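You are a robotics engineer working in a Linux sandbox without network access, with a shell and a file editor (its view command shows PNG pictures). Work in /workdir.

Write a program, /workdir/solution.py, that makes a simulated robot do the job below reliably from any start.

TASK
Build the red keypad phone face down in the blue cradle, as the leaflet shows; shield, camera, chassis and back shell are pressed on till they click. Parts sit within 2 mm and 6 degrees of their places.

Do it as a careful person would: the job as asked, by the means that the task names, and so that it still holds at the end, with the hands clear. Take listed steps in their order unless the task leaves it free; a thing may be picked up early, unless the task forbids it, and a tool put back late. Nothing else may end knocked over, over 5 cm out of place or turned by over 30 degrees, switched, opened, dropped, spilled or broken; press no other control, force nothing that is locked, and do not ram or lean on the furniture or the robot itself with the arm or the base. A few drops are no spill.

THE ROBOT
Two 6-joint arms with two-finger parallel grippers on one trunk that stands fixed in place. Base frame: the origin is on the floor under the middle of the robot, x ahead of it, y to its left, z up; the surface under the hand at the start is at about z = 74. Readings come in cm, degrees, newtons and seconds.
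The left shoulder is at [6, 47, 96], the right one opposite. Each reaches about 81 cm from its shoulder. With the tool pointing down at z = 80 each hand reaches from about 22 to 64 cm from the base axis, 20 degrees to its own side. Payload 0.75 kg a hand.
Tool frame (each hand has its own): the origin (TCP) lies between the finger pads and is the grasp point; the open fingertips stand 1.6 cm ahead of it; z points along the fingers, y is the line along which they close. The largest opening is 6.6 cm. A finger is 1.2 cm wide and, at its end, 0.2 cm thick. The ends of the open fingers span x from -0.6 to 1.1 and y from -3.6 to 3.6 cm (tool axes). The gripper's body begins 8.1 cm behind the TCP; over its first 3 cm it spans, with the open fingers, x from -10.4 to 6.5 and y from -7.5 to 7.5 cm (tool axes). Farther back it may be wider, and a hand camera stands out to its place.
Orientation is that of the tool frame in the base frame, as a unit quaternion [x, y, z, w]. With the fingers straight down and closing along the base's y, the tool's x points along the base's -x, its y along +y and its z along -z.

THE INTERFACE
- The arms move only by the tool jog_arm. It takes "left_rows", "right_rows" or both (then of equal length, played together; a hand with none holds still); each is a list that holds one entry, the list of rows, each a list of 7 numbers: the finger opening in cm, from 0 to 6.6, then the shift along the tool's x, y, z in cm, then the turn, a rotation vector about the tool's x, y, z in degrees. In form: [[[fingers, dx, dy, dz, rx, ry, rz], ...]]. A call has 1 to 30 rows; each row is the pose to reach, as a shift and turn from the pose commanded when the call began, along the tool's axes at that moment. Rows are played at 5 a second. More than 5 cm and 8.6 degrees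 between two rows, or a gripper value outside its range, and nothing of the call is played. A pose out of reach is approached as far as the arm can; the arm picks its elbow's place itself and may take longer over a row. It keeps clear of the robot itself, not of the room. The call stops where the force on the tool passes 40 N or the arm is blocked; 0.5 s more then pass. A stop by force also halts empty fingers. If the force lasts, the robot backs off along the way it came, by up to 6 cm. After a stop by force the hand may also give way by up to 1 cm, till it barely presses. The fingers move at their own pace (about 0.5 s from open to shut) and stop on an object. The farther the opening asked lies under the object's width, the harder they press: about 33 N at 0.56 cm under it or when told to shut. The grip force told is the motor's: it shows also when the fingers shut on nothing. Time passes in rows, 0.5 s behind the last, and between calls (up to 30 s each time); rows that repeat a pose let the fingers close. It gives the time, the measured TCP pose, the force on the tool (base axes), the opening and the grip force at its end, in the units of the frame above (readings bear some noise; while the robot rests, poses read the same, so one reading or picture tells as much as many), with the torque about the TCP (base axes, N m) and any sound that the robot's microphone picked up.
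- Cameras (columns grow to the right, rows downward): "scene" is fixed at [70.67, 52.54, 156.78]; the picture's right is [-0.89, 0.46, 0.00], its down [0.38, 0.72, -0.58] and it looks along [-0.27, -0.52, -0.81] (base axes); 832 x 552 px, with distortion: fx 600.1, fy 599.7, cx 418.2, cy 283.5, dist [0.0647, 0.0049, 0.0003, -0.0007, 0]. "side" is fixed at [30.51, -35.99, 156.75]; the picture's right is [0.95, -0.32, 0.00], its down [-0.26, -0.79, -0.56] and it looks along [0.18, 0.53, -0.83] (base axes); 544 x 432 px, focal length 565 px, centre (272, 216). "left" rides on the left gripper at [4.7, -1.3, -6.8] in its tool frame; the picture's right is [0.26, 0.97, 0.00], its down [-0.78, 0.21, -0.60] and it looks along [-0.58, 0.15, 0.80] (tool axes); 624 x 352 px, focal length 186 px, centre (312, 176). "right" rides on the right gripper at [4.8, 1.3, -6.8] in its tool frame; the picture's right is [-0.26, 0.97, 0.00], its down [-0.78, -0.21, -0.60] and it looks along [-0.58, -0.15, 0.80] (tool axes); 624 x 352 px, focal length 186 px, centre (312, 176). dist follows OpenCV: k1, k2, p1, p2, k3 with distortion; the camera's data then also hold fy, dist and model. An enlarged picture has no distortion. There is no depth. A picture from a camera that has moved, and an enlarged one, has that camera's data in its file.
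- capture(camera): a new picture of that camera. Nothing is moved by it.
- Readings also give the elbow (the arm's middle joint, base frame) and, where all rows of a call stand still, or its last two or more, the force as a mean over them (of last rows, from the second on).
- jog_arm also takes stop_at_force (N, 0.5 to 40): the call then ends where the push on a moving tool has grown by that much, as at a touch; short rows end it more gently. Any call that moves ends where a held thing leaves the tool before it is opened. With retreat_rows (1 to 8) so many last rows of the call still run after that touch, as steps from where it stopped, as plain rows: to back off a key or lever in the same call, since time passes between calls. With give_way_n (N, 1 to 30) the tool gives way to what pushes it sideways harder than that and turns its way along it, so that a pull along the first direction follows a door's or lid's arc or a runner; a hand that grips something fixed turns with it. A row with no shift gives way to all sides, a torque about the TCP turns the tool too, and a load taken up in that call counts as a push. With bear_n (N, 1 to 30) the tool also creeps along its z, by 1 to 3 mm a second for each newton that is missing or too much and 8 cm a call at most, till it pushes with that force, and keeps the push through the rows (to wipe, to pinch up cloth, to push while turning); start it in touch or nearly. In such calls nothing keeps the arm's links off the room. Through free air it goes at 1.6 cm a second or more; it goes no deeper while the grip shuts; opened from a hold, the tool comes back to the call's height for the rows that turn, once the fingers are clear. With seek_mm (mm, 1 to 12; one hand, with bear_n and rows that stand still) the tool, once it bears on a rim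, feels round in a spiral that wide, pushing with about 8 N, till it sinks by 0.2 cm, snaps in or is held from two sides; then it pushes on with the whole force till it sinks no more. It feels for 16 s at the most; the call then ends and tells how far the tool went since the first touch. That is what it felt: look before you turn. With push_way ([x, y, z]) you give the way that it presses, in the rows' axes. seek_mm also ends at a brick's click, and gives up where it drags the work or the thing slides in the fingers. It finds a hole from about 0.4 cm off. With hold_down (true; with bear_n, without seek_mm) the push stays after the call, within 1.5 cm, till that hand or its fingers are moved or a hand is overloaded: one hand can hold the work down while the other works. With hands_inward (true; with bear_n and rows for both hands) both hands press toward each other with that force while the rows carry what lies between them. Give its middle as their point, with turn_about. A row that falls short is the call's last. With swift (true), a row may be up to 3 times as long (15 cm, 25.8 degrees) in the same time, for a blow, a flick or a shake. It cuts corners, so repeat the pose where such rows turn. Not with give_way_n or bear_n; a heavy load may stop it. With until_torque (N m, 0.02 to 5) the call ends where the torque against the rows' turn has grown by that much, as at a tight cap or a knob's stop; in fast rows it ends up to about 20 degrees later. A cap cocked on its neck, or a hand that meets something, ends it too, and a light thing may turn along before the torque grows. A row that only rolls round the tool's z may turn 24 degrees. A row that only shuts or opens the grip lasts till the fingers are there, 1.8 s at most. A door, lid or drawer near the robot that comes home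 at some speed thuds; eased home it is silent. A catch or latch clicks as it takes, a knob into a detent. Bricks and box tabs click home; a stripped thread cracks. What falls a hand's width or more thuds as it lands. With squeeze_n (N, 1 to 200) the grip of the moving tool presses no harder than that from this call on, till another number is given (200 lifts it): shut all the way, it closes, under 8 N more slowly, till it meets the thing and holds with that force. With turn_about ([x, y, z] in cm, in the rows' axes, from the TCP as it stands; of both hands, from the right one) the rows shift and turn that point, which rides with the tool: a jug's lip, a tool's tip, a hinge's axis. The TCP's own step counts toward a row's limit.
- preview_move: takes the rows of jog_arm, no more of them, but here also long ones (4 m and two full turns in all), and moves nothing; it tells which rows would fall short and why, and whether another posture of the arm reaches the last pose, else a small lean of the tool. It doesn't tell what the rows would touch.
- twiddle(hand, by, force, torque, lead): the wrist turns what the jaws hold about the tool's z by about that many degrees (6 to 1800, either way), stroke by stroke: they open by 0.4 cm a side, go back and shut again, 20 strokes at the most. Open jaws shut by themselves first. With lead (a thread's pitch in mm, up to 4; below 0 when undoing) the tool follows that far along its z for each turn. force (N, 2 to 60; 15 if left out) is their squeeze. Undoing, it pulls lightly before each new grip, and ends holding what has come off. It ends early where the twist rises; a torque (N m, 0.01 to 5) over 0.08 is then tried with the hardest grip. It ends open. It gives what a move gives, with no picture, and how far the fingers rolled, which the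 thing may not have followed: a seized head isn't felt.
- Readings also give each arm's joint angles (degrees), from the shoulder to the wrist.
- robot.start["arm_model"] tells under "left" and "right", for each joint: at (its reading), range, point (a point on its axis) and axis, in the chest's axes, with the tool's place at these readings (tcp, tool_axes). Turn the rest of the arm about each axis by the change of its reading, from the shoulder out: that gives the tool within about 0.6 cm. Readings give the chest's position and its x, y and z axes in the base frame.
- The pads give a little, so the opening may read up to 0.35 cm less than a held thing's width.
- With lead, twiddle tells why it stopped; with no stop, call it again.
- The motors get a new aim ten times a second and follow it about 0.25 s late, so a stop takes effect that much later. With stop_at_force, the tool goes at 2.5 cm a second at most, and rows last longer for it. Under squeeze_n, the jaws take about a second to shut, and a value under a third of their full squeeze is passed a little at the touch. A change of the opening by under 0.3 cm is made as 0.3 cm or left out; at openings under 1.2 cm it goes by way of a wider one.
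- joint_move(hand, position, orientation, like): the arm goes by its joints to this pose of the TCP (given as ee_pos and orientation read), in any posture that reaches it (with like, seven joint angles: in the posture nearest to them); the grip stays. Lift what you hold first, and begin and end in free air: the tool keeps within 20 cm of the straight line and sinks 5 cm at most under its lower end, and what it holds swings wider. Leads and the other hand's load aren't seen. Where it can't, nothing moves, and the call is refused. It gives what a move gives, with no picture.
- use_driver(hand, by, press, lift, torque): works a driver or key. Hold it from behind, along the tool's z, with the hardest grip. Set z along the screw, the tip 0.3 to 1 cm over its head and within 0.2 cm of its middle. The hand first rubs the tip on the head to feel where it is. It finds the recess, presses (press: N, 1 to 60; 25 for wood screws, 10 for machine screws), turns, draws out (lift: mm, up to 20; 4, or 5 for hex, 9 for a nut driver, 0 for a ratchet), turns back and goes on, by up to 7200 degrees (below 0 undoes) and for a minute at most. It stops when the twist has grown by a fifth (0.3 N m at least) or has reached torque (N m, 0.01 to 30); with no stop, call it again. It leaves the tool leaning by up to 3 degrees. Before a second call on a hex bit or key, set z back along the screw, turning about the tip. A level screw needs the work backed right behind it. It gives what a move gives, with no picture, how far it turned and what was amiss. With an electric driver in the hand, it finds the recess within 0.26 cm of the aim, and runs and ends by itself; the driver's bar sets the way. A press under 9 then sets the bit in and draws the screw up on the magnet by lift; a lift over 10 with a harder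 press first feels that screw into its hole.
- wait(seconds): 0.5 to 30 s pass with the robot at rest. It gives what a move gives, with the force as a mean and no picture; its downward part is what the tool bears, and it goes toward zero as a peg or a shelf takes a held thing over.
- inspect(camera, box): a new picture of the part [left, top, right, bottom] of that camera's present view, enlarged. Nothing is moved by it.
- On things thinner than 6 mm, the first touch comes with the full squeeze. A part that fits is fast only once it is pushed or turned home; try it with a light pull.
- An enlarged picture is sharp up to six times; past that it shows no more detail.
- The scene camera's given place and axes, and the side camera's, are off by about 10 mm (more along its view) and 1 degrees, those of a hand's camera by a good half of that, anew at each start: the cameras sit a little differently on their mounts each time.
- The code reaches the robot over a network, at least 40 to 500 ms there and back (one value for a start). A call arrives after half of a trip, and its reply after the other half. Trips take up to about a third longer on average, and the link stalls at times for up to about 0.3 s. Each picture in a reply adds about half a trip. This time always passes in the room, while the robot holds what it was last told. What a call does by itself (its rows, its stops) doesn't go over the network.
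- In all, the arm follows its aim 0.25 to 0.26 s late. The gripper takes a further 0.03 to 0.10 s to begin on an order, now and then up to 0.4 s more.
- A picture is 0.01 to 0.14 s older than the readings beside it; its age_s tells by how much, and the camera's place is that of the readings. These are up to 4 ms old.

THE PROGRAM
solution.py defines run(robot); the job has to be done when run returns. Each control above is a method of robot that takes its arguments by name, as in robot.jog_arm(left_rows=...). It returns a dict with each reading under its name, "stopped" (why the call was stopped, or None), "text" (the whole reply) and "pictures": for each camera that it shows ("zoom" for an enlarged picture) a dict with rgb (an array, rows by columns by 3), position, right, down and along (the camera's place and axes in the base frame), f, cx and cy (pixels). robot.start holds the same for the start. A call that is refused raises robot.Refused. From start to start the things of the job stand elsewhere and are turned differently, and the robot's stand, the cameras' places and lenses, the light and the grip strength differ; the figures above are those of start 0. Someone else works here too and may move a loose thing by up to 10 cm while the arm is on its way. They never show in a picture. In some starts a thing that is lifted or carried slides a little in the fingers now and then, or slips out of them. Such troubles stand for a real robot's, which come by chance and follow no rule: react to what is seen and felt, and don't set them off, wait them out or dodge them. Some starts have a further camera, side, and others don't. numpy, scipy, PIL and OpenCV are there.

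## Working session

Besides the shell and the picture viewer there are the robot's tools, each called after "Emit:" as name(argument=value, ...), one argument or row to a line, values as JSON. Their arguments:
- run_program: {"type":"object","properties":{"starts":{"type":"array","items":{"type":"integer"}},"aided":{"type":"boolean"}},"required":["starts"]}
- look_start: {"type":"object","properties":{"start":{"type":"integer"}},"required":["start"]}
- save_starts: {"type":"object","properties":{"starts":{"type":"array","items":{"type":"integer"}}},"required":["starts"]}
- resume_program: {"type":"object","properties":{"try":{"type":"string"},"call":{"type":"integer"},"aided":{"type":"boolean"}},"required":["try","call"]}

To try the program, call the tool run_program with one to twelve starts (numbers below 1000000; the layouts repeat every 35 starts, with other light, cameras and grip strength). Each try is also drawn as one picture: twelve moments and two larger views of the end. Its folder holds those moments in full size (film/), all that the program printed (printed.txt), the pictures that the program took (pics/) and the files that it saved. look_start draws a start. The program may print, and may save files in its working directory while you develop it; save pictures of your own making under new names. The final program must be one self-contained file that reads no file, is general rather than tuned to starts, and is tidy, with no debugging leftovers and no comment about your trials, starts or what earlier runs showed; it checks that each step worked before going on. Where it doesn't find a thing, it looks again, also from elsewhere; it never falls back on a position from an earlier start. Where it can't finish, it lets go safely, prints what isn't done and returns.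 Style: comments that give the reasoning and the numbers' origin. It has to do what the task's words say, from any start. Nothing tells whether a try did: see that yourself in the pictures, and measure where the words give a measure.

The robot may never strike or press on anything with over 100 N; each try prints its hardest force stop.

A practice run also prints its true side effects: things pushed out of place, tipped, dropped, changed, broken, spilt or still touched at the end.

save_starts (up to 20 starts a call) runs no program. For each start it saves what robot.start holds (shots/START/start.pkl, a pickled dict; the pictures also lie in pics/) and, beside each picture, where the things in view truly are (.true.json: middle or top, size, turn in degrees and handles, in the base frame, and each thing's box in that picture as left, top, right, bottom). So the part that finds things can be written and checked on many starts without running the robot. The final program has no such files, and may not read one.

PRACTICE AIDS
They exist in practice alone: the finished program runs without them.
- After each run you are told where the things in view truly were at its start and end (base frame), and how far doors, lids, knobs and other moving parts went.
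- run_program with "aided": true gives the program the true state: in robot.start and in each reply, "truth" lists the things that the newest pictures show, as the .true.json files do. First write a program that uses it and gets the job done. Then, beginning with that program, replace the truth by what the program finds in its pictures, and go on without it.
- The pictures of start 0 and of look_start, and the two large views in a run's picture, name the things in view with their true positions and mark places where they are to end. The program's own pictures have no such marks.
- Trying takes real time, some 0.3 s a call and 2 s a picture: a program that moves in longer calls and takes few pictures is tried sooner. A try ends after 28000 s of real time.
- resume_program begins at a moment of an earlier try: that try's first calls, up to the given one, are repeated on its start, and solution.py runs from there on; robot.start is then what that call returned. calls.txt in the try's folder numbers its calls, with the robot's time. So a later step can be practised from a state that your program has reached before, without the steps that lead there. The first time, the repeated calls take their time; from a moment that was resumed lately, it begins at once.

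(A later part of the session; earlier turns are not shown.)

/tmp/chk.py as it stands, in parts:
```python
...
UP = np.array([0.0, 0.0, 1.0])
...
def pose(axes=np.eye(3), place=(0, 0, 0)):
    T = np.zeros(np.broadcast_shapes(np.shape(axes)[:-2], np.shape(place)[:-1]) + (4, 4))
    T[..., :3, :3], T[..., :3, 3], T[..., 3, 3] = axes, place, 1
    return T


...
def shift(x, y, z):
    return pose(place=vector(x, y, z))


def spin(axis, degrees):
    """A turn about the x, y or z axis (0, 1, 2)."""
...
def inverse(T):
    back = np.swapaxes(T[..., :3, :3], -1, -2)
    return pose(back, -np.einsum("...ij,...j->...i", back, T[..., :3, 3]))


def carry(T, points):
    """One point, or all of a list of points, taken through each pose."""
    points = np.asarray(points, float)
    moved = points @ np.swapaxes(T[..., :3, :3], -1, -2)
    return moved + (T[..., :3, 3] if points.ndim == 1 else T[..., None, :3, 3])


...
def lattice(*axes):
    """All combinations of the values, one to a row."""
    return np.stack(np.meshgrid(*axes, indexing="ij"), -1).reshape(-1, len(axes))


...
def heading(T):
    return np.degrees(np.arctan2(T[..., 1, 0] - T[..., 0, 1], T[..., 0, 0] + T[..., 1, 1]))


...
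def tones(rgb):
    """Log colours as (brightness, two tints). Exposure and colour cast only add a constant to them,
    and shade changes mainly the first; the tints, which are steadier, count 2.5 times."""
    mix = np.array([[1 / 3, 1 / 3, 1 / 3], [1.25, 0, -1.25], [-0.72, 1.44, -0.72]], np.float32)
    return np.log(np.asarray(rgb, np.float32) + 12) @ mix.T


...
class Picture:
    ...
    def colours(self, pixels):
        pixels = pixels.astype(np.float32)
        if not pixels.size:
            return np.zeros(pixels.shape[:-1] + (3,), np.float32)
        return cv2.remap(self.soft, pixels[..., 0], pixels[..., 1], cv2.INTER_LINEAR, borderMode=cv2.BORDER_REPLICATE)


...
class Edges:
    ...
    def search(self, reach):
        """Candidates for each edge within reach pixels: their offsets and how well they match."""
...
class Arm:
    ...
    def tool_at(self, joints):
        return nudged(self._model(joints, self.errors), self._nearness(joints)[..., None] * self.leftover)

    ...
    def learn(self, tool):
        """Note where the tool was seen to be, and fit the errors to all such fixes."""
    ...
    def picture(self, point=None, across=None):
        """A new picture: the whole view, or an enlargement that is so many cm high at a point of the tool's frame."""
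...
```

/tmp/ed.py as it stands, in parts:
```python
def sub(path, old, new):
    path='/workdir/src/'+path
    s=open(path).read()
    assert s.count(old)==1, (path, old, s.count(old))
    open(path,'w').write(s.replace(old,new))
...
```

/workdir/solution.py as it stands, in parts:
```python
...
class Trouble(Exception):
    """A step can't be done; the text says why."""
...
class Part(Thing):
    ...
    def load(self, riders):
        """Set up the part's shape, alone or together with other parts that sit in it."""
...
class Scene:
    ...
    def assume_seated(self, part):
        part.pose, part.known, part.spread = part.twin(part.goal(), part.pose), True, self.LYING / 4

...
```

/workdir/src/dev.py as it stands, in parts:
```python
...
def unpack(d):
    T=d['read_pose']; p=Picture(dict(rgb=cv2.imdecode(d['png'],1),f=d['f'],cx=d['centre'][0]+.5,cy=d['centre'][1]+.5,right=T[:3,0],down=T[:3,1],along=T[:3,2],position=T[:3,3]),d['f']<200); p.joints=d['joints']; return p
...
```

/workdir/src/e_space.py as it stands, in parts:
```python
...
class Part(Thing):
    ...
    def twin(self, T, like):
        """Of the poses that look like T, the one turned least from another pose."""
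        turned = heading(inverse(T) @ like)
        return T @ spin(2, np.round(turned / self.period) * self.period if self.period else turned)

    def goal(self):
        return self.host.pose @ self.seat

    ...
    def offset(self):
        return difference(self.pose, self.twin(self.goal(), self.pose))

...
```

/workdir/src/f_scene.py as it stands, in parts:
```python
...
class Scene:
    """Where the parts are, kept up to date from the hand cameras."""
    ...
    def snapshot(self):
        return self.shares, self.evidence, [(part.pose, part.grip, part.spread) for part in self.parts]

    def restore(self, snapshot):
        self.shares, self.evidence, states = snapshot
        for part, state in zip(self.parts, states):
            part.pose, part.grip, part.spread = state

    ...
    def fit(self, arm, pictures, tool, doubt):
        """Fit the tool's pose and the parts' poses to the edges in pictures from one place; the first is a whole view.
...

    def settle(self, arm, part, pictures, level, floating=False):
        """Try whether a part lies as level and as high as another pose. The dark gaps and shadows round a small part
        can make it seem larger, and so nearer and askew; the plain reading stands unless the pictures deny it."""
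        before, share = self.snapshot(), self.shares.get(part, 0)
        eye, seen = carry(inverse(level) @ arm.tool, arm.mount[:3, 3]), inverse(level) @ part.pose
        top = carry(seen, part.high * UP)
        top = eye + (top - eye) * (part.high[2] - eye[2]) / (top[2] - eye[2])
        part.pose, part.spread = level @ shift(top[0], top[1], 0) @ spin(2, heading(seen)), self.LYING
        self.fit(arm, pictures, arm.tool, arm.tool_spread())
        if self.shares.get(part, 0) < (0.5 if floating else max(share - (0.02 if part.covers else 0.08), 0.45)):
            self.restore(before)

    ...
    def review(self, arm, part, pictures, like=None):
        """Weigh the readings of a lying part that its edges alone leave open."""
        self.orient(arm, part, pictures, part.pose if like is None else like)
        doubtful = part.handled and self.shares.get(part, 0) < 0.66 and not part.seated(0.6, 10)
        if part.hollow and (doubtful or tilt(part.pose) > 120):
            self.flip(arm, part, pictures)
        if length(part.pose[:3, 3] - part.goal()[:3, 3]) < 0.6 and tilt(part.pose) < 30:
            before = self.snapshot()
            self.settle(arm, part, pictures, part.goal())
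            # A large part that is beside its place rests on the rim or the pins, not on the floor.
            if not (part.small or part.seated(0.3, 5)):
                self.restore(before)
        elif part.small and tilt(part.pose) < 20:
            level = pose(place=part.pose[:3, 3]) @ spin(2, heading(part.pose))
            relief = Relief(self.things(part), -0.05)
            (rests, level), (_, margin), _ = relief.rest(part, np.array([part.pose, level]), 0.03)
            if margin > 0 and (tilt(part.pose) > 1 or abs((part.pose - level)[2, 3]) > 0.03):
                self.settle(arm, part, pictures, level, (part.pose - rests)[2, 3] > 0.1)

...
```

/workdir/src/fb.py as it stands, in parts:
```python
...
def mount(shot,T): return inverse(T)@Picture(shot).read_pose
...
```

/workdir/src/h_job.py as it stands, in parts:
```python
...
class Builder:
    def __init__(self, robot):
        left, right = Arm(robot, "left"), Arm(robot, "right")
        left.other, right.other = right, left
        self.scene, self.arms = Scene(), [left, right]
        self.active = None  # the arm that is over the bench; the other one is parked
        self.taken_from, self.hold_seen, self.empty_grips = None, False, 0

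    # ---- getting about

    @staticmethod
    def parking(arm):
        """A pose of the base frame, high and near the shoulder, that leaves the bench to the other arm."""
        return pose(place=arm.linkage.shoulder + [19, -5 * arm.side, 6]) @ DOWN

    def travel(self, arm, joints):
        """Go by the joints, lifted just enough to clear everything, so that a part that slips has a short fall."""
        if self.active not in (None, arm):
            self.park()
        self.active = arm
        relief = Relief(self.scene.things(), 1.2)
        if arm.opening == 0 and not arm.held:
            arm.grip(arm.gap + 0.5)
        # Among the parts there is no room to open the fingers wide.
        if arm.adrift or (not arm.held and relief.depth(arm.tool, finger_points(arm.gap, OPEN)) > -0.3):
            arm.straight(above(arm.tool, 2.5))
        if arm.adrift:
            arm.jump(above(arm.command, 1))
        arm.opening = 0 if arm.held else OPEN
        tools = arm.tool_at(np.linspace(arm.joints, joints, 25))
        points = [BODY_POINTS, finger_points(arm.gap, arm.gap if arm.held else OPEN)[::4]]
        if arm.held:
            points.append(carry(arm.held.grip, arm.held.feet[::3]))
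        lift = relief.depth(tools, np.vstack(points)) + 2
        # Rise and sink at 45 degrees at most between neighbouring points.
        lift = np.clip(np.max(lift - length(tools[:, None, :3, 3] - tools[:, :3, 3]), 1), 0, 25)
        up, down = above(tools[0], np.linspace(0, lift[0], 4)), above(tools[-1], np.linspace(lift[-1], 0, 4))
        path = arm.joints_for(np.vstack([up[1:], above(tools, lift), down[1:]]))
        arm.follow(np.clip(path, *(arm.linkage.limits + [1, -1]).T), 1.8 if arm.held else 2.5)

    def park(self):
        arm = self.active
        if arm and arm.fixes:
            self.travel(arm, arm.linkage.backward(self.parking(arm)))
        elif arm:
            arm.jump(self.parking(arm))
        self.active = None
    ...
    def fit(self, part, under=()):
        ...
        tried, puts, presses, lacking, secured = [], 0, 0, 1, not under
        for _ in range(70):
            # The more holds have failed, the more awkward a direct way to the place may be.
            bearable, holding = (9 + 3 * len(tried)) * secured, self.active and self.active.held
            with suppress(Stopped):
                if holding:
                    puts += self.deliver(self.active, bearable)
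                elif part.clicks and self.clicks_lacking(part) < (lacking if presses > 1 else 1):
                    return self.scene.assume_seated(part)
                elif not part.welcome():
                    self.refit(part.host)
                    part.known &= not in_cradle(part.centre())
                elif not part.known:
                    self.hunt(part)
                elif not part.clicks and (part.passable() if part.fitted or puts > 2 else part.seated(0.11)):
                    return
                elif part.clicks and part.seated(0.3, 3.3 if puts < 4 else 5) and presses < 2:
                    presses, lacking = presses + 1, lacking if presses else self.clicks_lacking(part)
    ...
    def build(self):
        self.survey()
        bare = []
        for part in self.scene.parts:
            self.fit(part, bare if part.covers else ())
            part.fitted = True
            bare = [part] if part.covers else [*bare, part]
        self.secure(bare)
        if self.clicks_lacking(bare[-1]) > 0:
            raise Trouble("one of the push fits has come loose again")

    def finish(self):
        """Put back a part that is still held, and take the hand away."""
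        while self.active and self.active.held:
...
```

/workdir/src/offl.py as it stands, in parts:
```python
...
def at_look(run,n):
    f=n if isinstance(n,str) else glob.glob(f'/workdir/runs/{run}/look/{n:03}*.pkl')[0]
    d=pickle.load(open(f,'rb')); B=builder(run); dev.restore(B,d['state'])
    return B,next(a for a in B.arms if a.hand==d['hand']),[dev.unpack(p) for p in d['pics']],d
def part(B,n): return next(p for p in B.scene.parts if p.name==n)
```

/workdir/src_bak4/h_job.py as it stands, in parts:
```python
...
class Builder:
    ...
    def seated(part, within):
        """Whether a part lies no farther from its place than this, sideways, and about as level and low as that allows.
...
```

View /workdir/v/a.png

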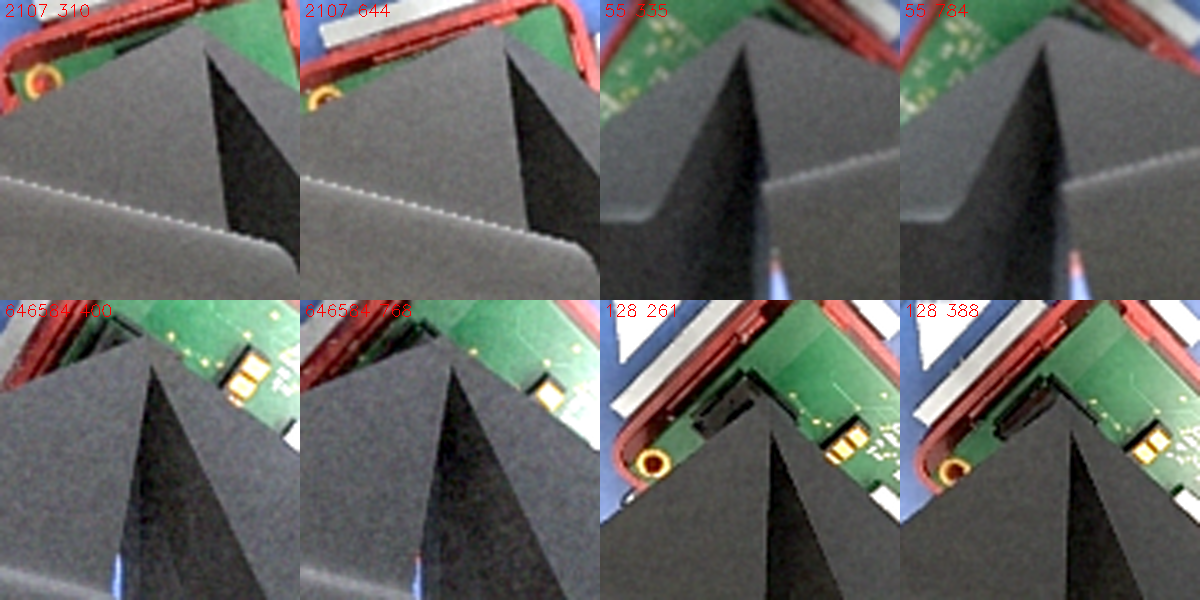

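```bash
cd /workdir && diff -rq src src_bak12 | grep -v Only; cat src/ed.py; ./py - <<'EOF'
from ed import *
sub('f_scene.py','''    def settle(self, arm, part, pictures, level, floating=False):
        """Try whether a part lies as level and as high as another pose. The dark gaps and shadows round a small part
        can make it seem larger, and so nearer and askew; the plain reading stands unless the pictures deny it."""
        before, share = self.snapshot(), self.shares.get(part, 0)
        eye, seen = carry(inverse(level) @ arm.tool, arm.mount[:3, 3]), inverse(level) @ part.pose
        top = carry(seen, part.high * UP)
        top = eye + (top - eye) * (part.high[2] - eye[2]) / (top[2] - eye[2])
        part.pose, part.spread = level @ shift(top[0], top[1], 0) @ spin(2, heading(seen)), self.LYING
''','''    @staticmethod
    def levelled(arm, part, level):
        """A pose, moved in its own plane till a part in it would show its top where that is seen."""
        eye, top = carry(inverse(level) @ arm.tool, arm.mount[:3, 3]), carry(inverse(level) @ part.pose, part.high * UP)
        top = eye + (top - eye) * (part.high[2] - eye[2]) / (top[2] - eye[2])
        return level @ shift(top[0], top[1], 0)

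    def read_turn(self, arm, part, picture):
        """Measure how the camera module is turned in its pocket. Both are black, so the edge fit mixes them up.
        But only at the module's own four sides does it get darker going outward, into the gap round it."""
        level = self.levelled(arm, part, part.twin(part.goal(), part.pose))
        turns, radii = np.arange(-14, 14.1, 0.5), part.high[0] + np.arange(-0.075, 0.1, 0.0125)
        side = lattice(radii, np.linspace(-0.8, 0.8, 25) * part.high[1], [part.body.corners[:, 2].max()])
        eye = arm.tool_at(picture.joints) @ arm.mount
        pixels = picture.pixels(carry(inverse(eye) @ level @ spin(2, turns[:, None] + 90 * np.arange(4)), side))
        light = tones(picture.colours(pixels.reshape(-1, 25, 2)))[..., 0].reshape(len(turns), 4, len(radii), -1)
        drops = np.clip(light[:, :, :-2] - light[:, :, 2:], -0.3, 0.6).mean(-1).max(-1)
        merits = np.sum(np.maximum(drops, 0) ** 2, 1)
        # A side that shows its gap adds up to 0.36; seen at a slant, two sides or more hide theirs.
        if merits.max() > 0.12:
            part.pose = part.pose @ spin(2, turns[merits.argmax()] - heading(inverse(level) @ part.pose))

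    def settle(self, arm, part, pictures, level, floating=False):
        """Try whether a part lies as level and as high as another pose. The dark gaps and shadows round a small part
        can make it seem larger, and so nearer and askew; the plain reading stands unless the pictures deny it."""
        before, share = self.snapshot(), self.shares.get(part, 0)
        part.pose = self.levelled(arm, part, level) @ spin(2, heading(inverse(level) @ part.pose))
        part.spread = self.LYING
''')
sub('f_scene.py','''            if not (part.small or part.seated(0.3, 5)):
                self.restore(before)
''','''            if not (part.small or part.seated(0.3, 5)):
                self.restore(before)
            if part.name == "camera" and part.seated(0.4, 14):
                self.read_turn(arm, part, pictures[-1])
''')
EOF
cat > src/yv.py <<'EOF'
# old and new reading of the camera's turn at the looks after putting it, before pressing and after pressing
import glob,re,pickle,offl,dev
from h_job import *
from xa import tr
import f_scene
RT=Scene.read_turn; last_old=[None]
def rt(S,arm,part,pic): last_old[0]=(part.offset()[5],part.pose); RT(S,arm,part,pic)
Scene.read_turn=rt
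def sample(run,n):
    B,arm,pics,d=offl.at_look(run,n); cam=offl.part(B,'camera')
    if len(pics)<2 or not cam.known: return 'na'
    tool=B.scene.fit(arm,pics,d['tool'],d['doubt']); arm.learn(tool); last_old[0]=None
    B.scene.review(arm,cam,pics); o=cam.offset()[5]
    return f'{o:.0f}x' if last_old[0] is None else f'{o:.0f}w' if last_old[0][1] is cam.pose else f'{last_old[0][0]:.0f}/{o:.1f}'
out=[]
for f in sorted(glob.glob('/workdir/runs/0[345]*/log.txt')):
    run=f.split('/')[-2]; last=None; inp=0; cam=False
    if int(run[:3])<38 or run[:3]=='056': continue
    for l in open(f,errors='ignore'):
        m=re.search(r'fit#(\d+)',l)
        if m: last=int(m.group(1))
        if 'PUT ' in l: cam='PUT camera' in l
        elif cam and 'put done True' in l: out.append(f'| {run[9:]} '+sample(run,last))
        elif 'PRESS camera' in l: inp=1
        elif inp==1 and 'straight miss' in l: inp=2; out.append('pre '+sample(run,last))
        elif inp and 'pressed' in l:
            if inp==2: out.append('post '+sample(run,last))
            inp=0
print(' '.join(out))
EOF
time ./py src/yv.py
```

```text
Files src/__pycache__/b_models.cpython-313.pyc and src_bak12/__pycache__/b_models.cpython-313.pyc differ
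Files src/__pycache__/e_space.cpython-313.pyc and src_bak12/__pycache__/e_space.cpython-313.pyc differ
Files src/__pycache__/f_scene.cpython-313.pyc and src_bak12/__pycache__/f_scene.cpython-313.pyc differ
Files src/__pycache__/h_job.cpython-313.pyc and src_bak12/__pycache__/h_job.cpython-313.pyc differ
def sub(path, old, new):
    path='/workdir/src/'+path
    s=open(path).read()
    assert s.count(old)==1, (path, old, s.count(old))
    open(path,'w').write(s.replace(old,new))
def between(path, a, b, new):
    path='/workdir/src/'+path
    s=open(path).read(); i=s.index(a); j=s.index(b,i) if b else len(s)
    open(path,'w').write(s[:i]+new+s[j:])
| 73 -1/-0.5 pre 2/0.0 post -3/0.0 | 100 -0/1.0 pre -1/-0.0 post -4/-0.0 | 103 1/0.0 pre -0/0.0 post 0/-6.0 pre -5/-6.0 post -12/-2.5 | 103 -0/-0.0 pre 1/0.5 post 0/0.5 | 108 -2/1.0 | 108 0/-0.0 pre -1/-0.0 post -0/0.5 pre -1/0.5 post -0/-1.0 | 44 0/-0.5 pre 0/-0.5 post -5/0.0 | 47 1/-0.0 pre 2/0.5 post 0/0.5 | 48 -0/-0.0 pre 1/-0.0 post 1/-0.5 | 52 6/7.5 pre 5/7.5 post 9/5.5 | 52 0/3.0 pre 4/3.5 post 1/1.0 | 61 5/0.0 pre 0/0.5 post 0/0.0 | 66 2/2.0 pre 8/2.0 post 2/2.0 | 90 1/0.5 | 90 -1/0.0 pre 6/0.5 post 2/-0.0 | 92 -4/-5.0 | 92 -1/1.0 | 92 -0/-0.0 pre -3/-0.0 post 1/-0.0 | 97 -1/-0.5 pre -0/-0.5 post 1/-0.5 | 110 1/1.5 pre 2/1.0 post 3/1.0 | 115 -0/-0.5 pre -1w post -0/-0.5 | 116 1/-0.5 pre 0/0.0 post 0/0.0 | 119 1/1.0 pre 0/0.5 post 1/-0.0 | 124 -1/-0.5 pre -2/-1.0 post -2/-0.5 | 125 -0/0.0 pre -1/0.5 post 0/0.5 | 128 -0/-0.0 pre -0w post 0/0.5 | 135 10/0.0 pre -0/0.0 post 0/0.0 | 140 -9/-0.5 pre -0/-0.5 post -0/-0.0 | 142 -0/0.0 pre -0/-0.5 post 0/-0.5 | 143 1/0.5 pre 1/0.5 post -1/0.5 | 144 -0/-0.5 pre -0/-0.5 post -3/-2.5 | 2107 -0/0.5 pre -0/-0.0 post 9/0.0 | 9139 -7/-0.5 pre -2/-0.5 post -0/-0.0 | 10711 5/-0.0 pre -1/0.0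 post -0/-0.5 | 11412 1/0.5 pre 0/0.5 post 1/0.5 | 12814 -0/-0.0 pre -0/-0.5 post -1/-0.5 | 13515 -0/-0.5 pre 2/-0.5 post -0/-0.5 | 14216 1/1.0 pre 0/0.5 post -2/-0.5 pre -1/-0.0 post -0/-0.0 | 14216 -0/-0.0 pre -0/0.5 post -0/-0.0 | 14919 0/0.5 pre -0/-0.0 post 1/-0.5 | 15622 -0/0.5 pre 0/0.5 post 1/1.0 | 16325 1/0.5 pre 0/-0.0 post -3/0.5 | 17028 -0/-2.0 pre -1/-0.5 post -3/-1.5 | 17733 -2/-0.5 pre -1w post -1/-0.5 | 22099 2/0.0 pre 4/0.5 post -0/1.0 pre -2/-1.0 post -1/-1.5 | 23502 1w pre 1/1.5 post 1/1.0 | 24204 6/0.0 pre -0/-0.0 post -2/0.5 | 25606 -0/0.0 pre -0/0.0 post -0/1.0 | 26307 0/0.0 pre 0/-0.0 post -0/0.0
real	1m9.641s
user	1m7.665s
sys	0m1.499s
```

```bash
cd /workdir && python3 - <<'EOF'
import glob,re
n=0
for f in sorted(glob.glob('runs/0[345]*/log.txt')):
    if int(f[5:8])<38 or f[5:8]=='056': continue
    name=None;prev=0
    for l in open(f,errors='ignore'):
        m=re.search(r'PRESS (\w+)',l)
        if m: name=m.group(1); snap=False; failed=False
        if 'heard: snap' in l: snap=True
        if 'CHECK FAILED' in l: failed=True
        if 'pressed [' in l and name!='camera' and snap:
            v=[float(x) for x in re.findall(r'-?\d+\.?\d*',l.split('off')[1])]; n+=1
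            if abs(v[5])>3: print(f,name,v,failed)
print(n)
EOF
cat src/head.txt; cat build.py
```

```text
133
"""Builds the red keypad phone face down in the blue cradle, in the order of the leaflet.

The joints' readings are off by several degrees, while the pockets leave half a millimetre. So everything is measured
with the hand cameras: models of the bench, the parts and the fingers are fitted to the edges in the pictures, and each
such fit also teaches the arm its own errors. A part is picked up, looked at in the fingers, lowered into its place by
small steps, and looked at again. Where one hold can't do that, the part is laid down and taken afresh. The four push
fits are pressed on with the shut fingertips till their click is heard.

The file goes from the bottom up: geometry, models, vision, arm, parts and free space, scene, planning, and the job.
"""
# writes the self-contained solution.py from src/[a-h]_*.py
import glob,re,ast,builtins,sys
doc=open('/workdir/src/head.txt').read()
body=[]
for f in sorted(glob.glob('/workdir/src/[a-h]_*.py')):
    body.append(re.sub(r'^from [a-h]_\w+ import \*\n','',open(f).read(),flags=re.M).strip('\n'))
text=doc+'\n'+'\n\n\n'.join(body)+'\n'
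out=sys.argv[1] if len(sys.argv)>1 else '/workdir/solution.py'
open(out,'w').write(text)
tree=ast.parse(text)
# unused functions, attributes and locals
words=re.findall(r'[A-Za-z_]\w*',text)
from collections import Counter
loads=Counter(n.id for n in ast.walk(tree) if isinstance(n,ast.Name) and isinstance(n.ctx,ast.Load))
loads+=Counter(n.attr for n in ast.walk(tree) if isinstance(n,ast.Attribute) and isinstance(n.ctx,ast.Load))
for n in ast.walk(tree):
    if isinstance(n,(ast.FunctionDef,ast.ClassDef)) and not loads[n.name] and n.name not in('run','__init__'): print('unused',n.name)
    if isinstance(n,ast.Attribute) and isinstance(n.ctx,ast.Store) and not loads[n.attr]: print('unused attr',n.attr,n.lineno)
    if isinstance(n,ast.FunctionDef):
        L={m.id for m in ast.walk(n) if isinstance(m,ast.Name) and isinstance(m.ctx,ast.Load)}
        for v in {m.id for m in ast.walk(n) if isinstance(m,ast.Name) and isinstance(m.ctx,ast.Store)}|{a.arg for a in n.args.args}:
            if v not in L and v not in('_','self'): print('unused local',v,n.name)
tops=Counter(n.name for n in tree.body if isinstance(n,(ast.FunctionDef,ast.ClassDef)))
for n in tree.body:
    if isinstance(n,ast.Assign):
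        for m in ast.walk(n.targets[0]):
            if isinstance(m,ast.Name):
                tops[m.id]+=1
                if not loads[m.id]: print('unused global',m.id)
print('twice:',[k for k,v in tops.items() if v>1])
defined=set(tops)|set(dir(builtins))|{n.id for n in ast.walk(tree) if isinstance(n,ast.Name) and isinstance(n.ctx,ast.Store)}|{a.arg for a in ast.walk(tree) if isinstance(a,ast.arg)}|{n.name for n in ast.walk(tree) if isinstance(n,(ast.FunctionDef,ast.ExceptHandler))}|{'np','cv2','suppress','cached_property','ConvexHull','Rotation'}
print('undefined:',{n.id for n in ast.walk(tree) if isinstance(n,ast.Name)}-defined)
print(len(text.splitlines()),'lines; too long:',[k+1 for k,l in enumerate(text.splitlines()) if len(l)>120])
```

```bash
cd /workdir && ./py - <<'EOF'
from ed import *
sub('h_job.py','''        self.taken_from, self.hold_seen, self.empty_grips = None, False, 0
''','''        self.taken_from, self.hold_seen, self.empty_grips, self.crooked = None, False, 0, []
''')
sub('h_job.py','''                    return self.scene.assume_seated(part)
''','''                    # A push fit is fast once it is home and must not be forced, so a crooked one is only reported.
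                    self.crooked += [part.name] * bool(part.known and abs(part.offset()[5]) > 6)
                    return self.scene.assume_seated(part)
''')
sub('h_job.py','''            raise Trouble("one of the push fits has come loose again")
''','''            raise Trouble("one of the push fits has come loose again")
        if self.crooked:
            raise Trouble(f"the {self.crooked[0]} has clicked home turned by over 6 degrees")
''')
EOF
python3 build.py && cp solution.py final_v3.py && cp -r src src_bak13 && diff final_v2.py final_v3.py | grep -c '^[<>]' && ./py - <<'EOF'
# the built file, on saved looks: the new branch of review and the click branch of fit
import importlib.util,offl,dev,pickle,glob,re
spec=importlib.util.spec_from_file_location('sol','/workdir/solution.py'); sol=importlib.util.module_from_spec(spec); spec.loader.exec_module(sol)
run='041_start52'; B=sol.Builder(offl.R(run))
n=None
for l in open(f'/workdir/runs/{run}/log.txt',errors='ignore'):
    m=re.search(r'fit#(\d+)',l)
    if m: n=int(m.group(1))
    if 'PRESS camera' in l: break
d=pickle.load(open(glob.glob(f'/workdir/runs/{run}/look/{n:03}*.pkl')[0],'rb')); dev.restore(B,d['state'])
arm=next(a for a in B.arms if a.hand==d['hand']); pics=[dev.unpack(p) for p in d['pics']]; cam=B.scene.parts[7]
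arm.learn(B.scene.fit(arm,pics,d['tool'],d['doubt'])); B.scene.review(arm,cam,pics); print(cam.offset(),cam.seated(0.3,3.3))
arm.snaps+=1; B.fit(cam); print(B.crooked,cam.offset())
EOF
python3 - <<'EOF'
import random,glob,re
used={int(re.findall(r'start(\d+)',d)[0]) for d in glob.glob('/workdir/runs/*_start*')}
r=random.SystemRandom(); out=[]
while len(out)<12:
    s=r.randrange(1000,1000000)
    if s not in used and s%35 not in [x%35 for x in out]: out.append(s)
print(out,[s%35 for s in out])
EOF
```

```text
twice: []
undefined: set()
2326 lines; too long: []
36
[ 0.04 -0.02 -0.   -0.12 -0.08  7.5 ] False
['camera'] [0. 0. 0. 0. 0. 0.]
[596981, 807074, 890521, 711433, 675297, 895205, 917274, 969182, 41808, 907136, 129304, 411740] [21, 9, 16, 23, 7, 10, 29, 32, 18, 6, 14, 0]
```

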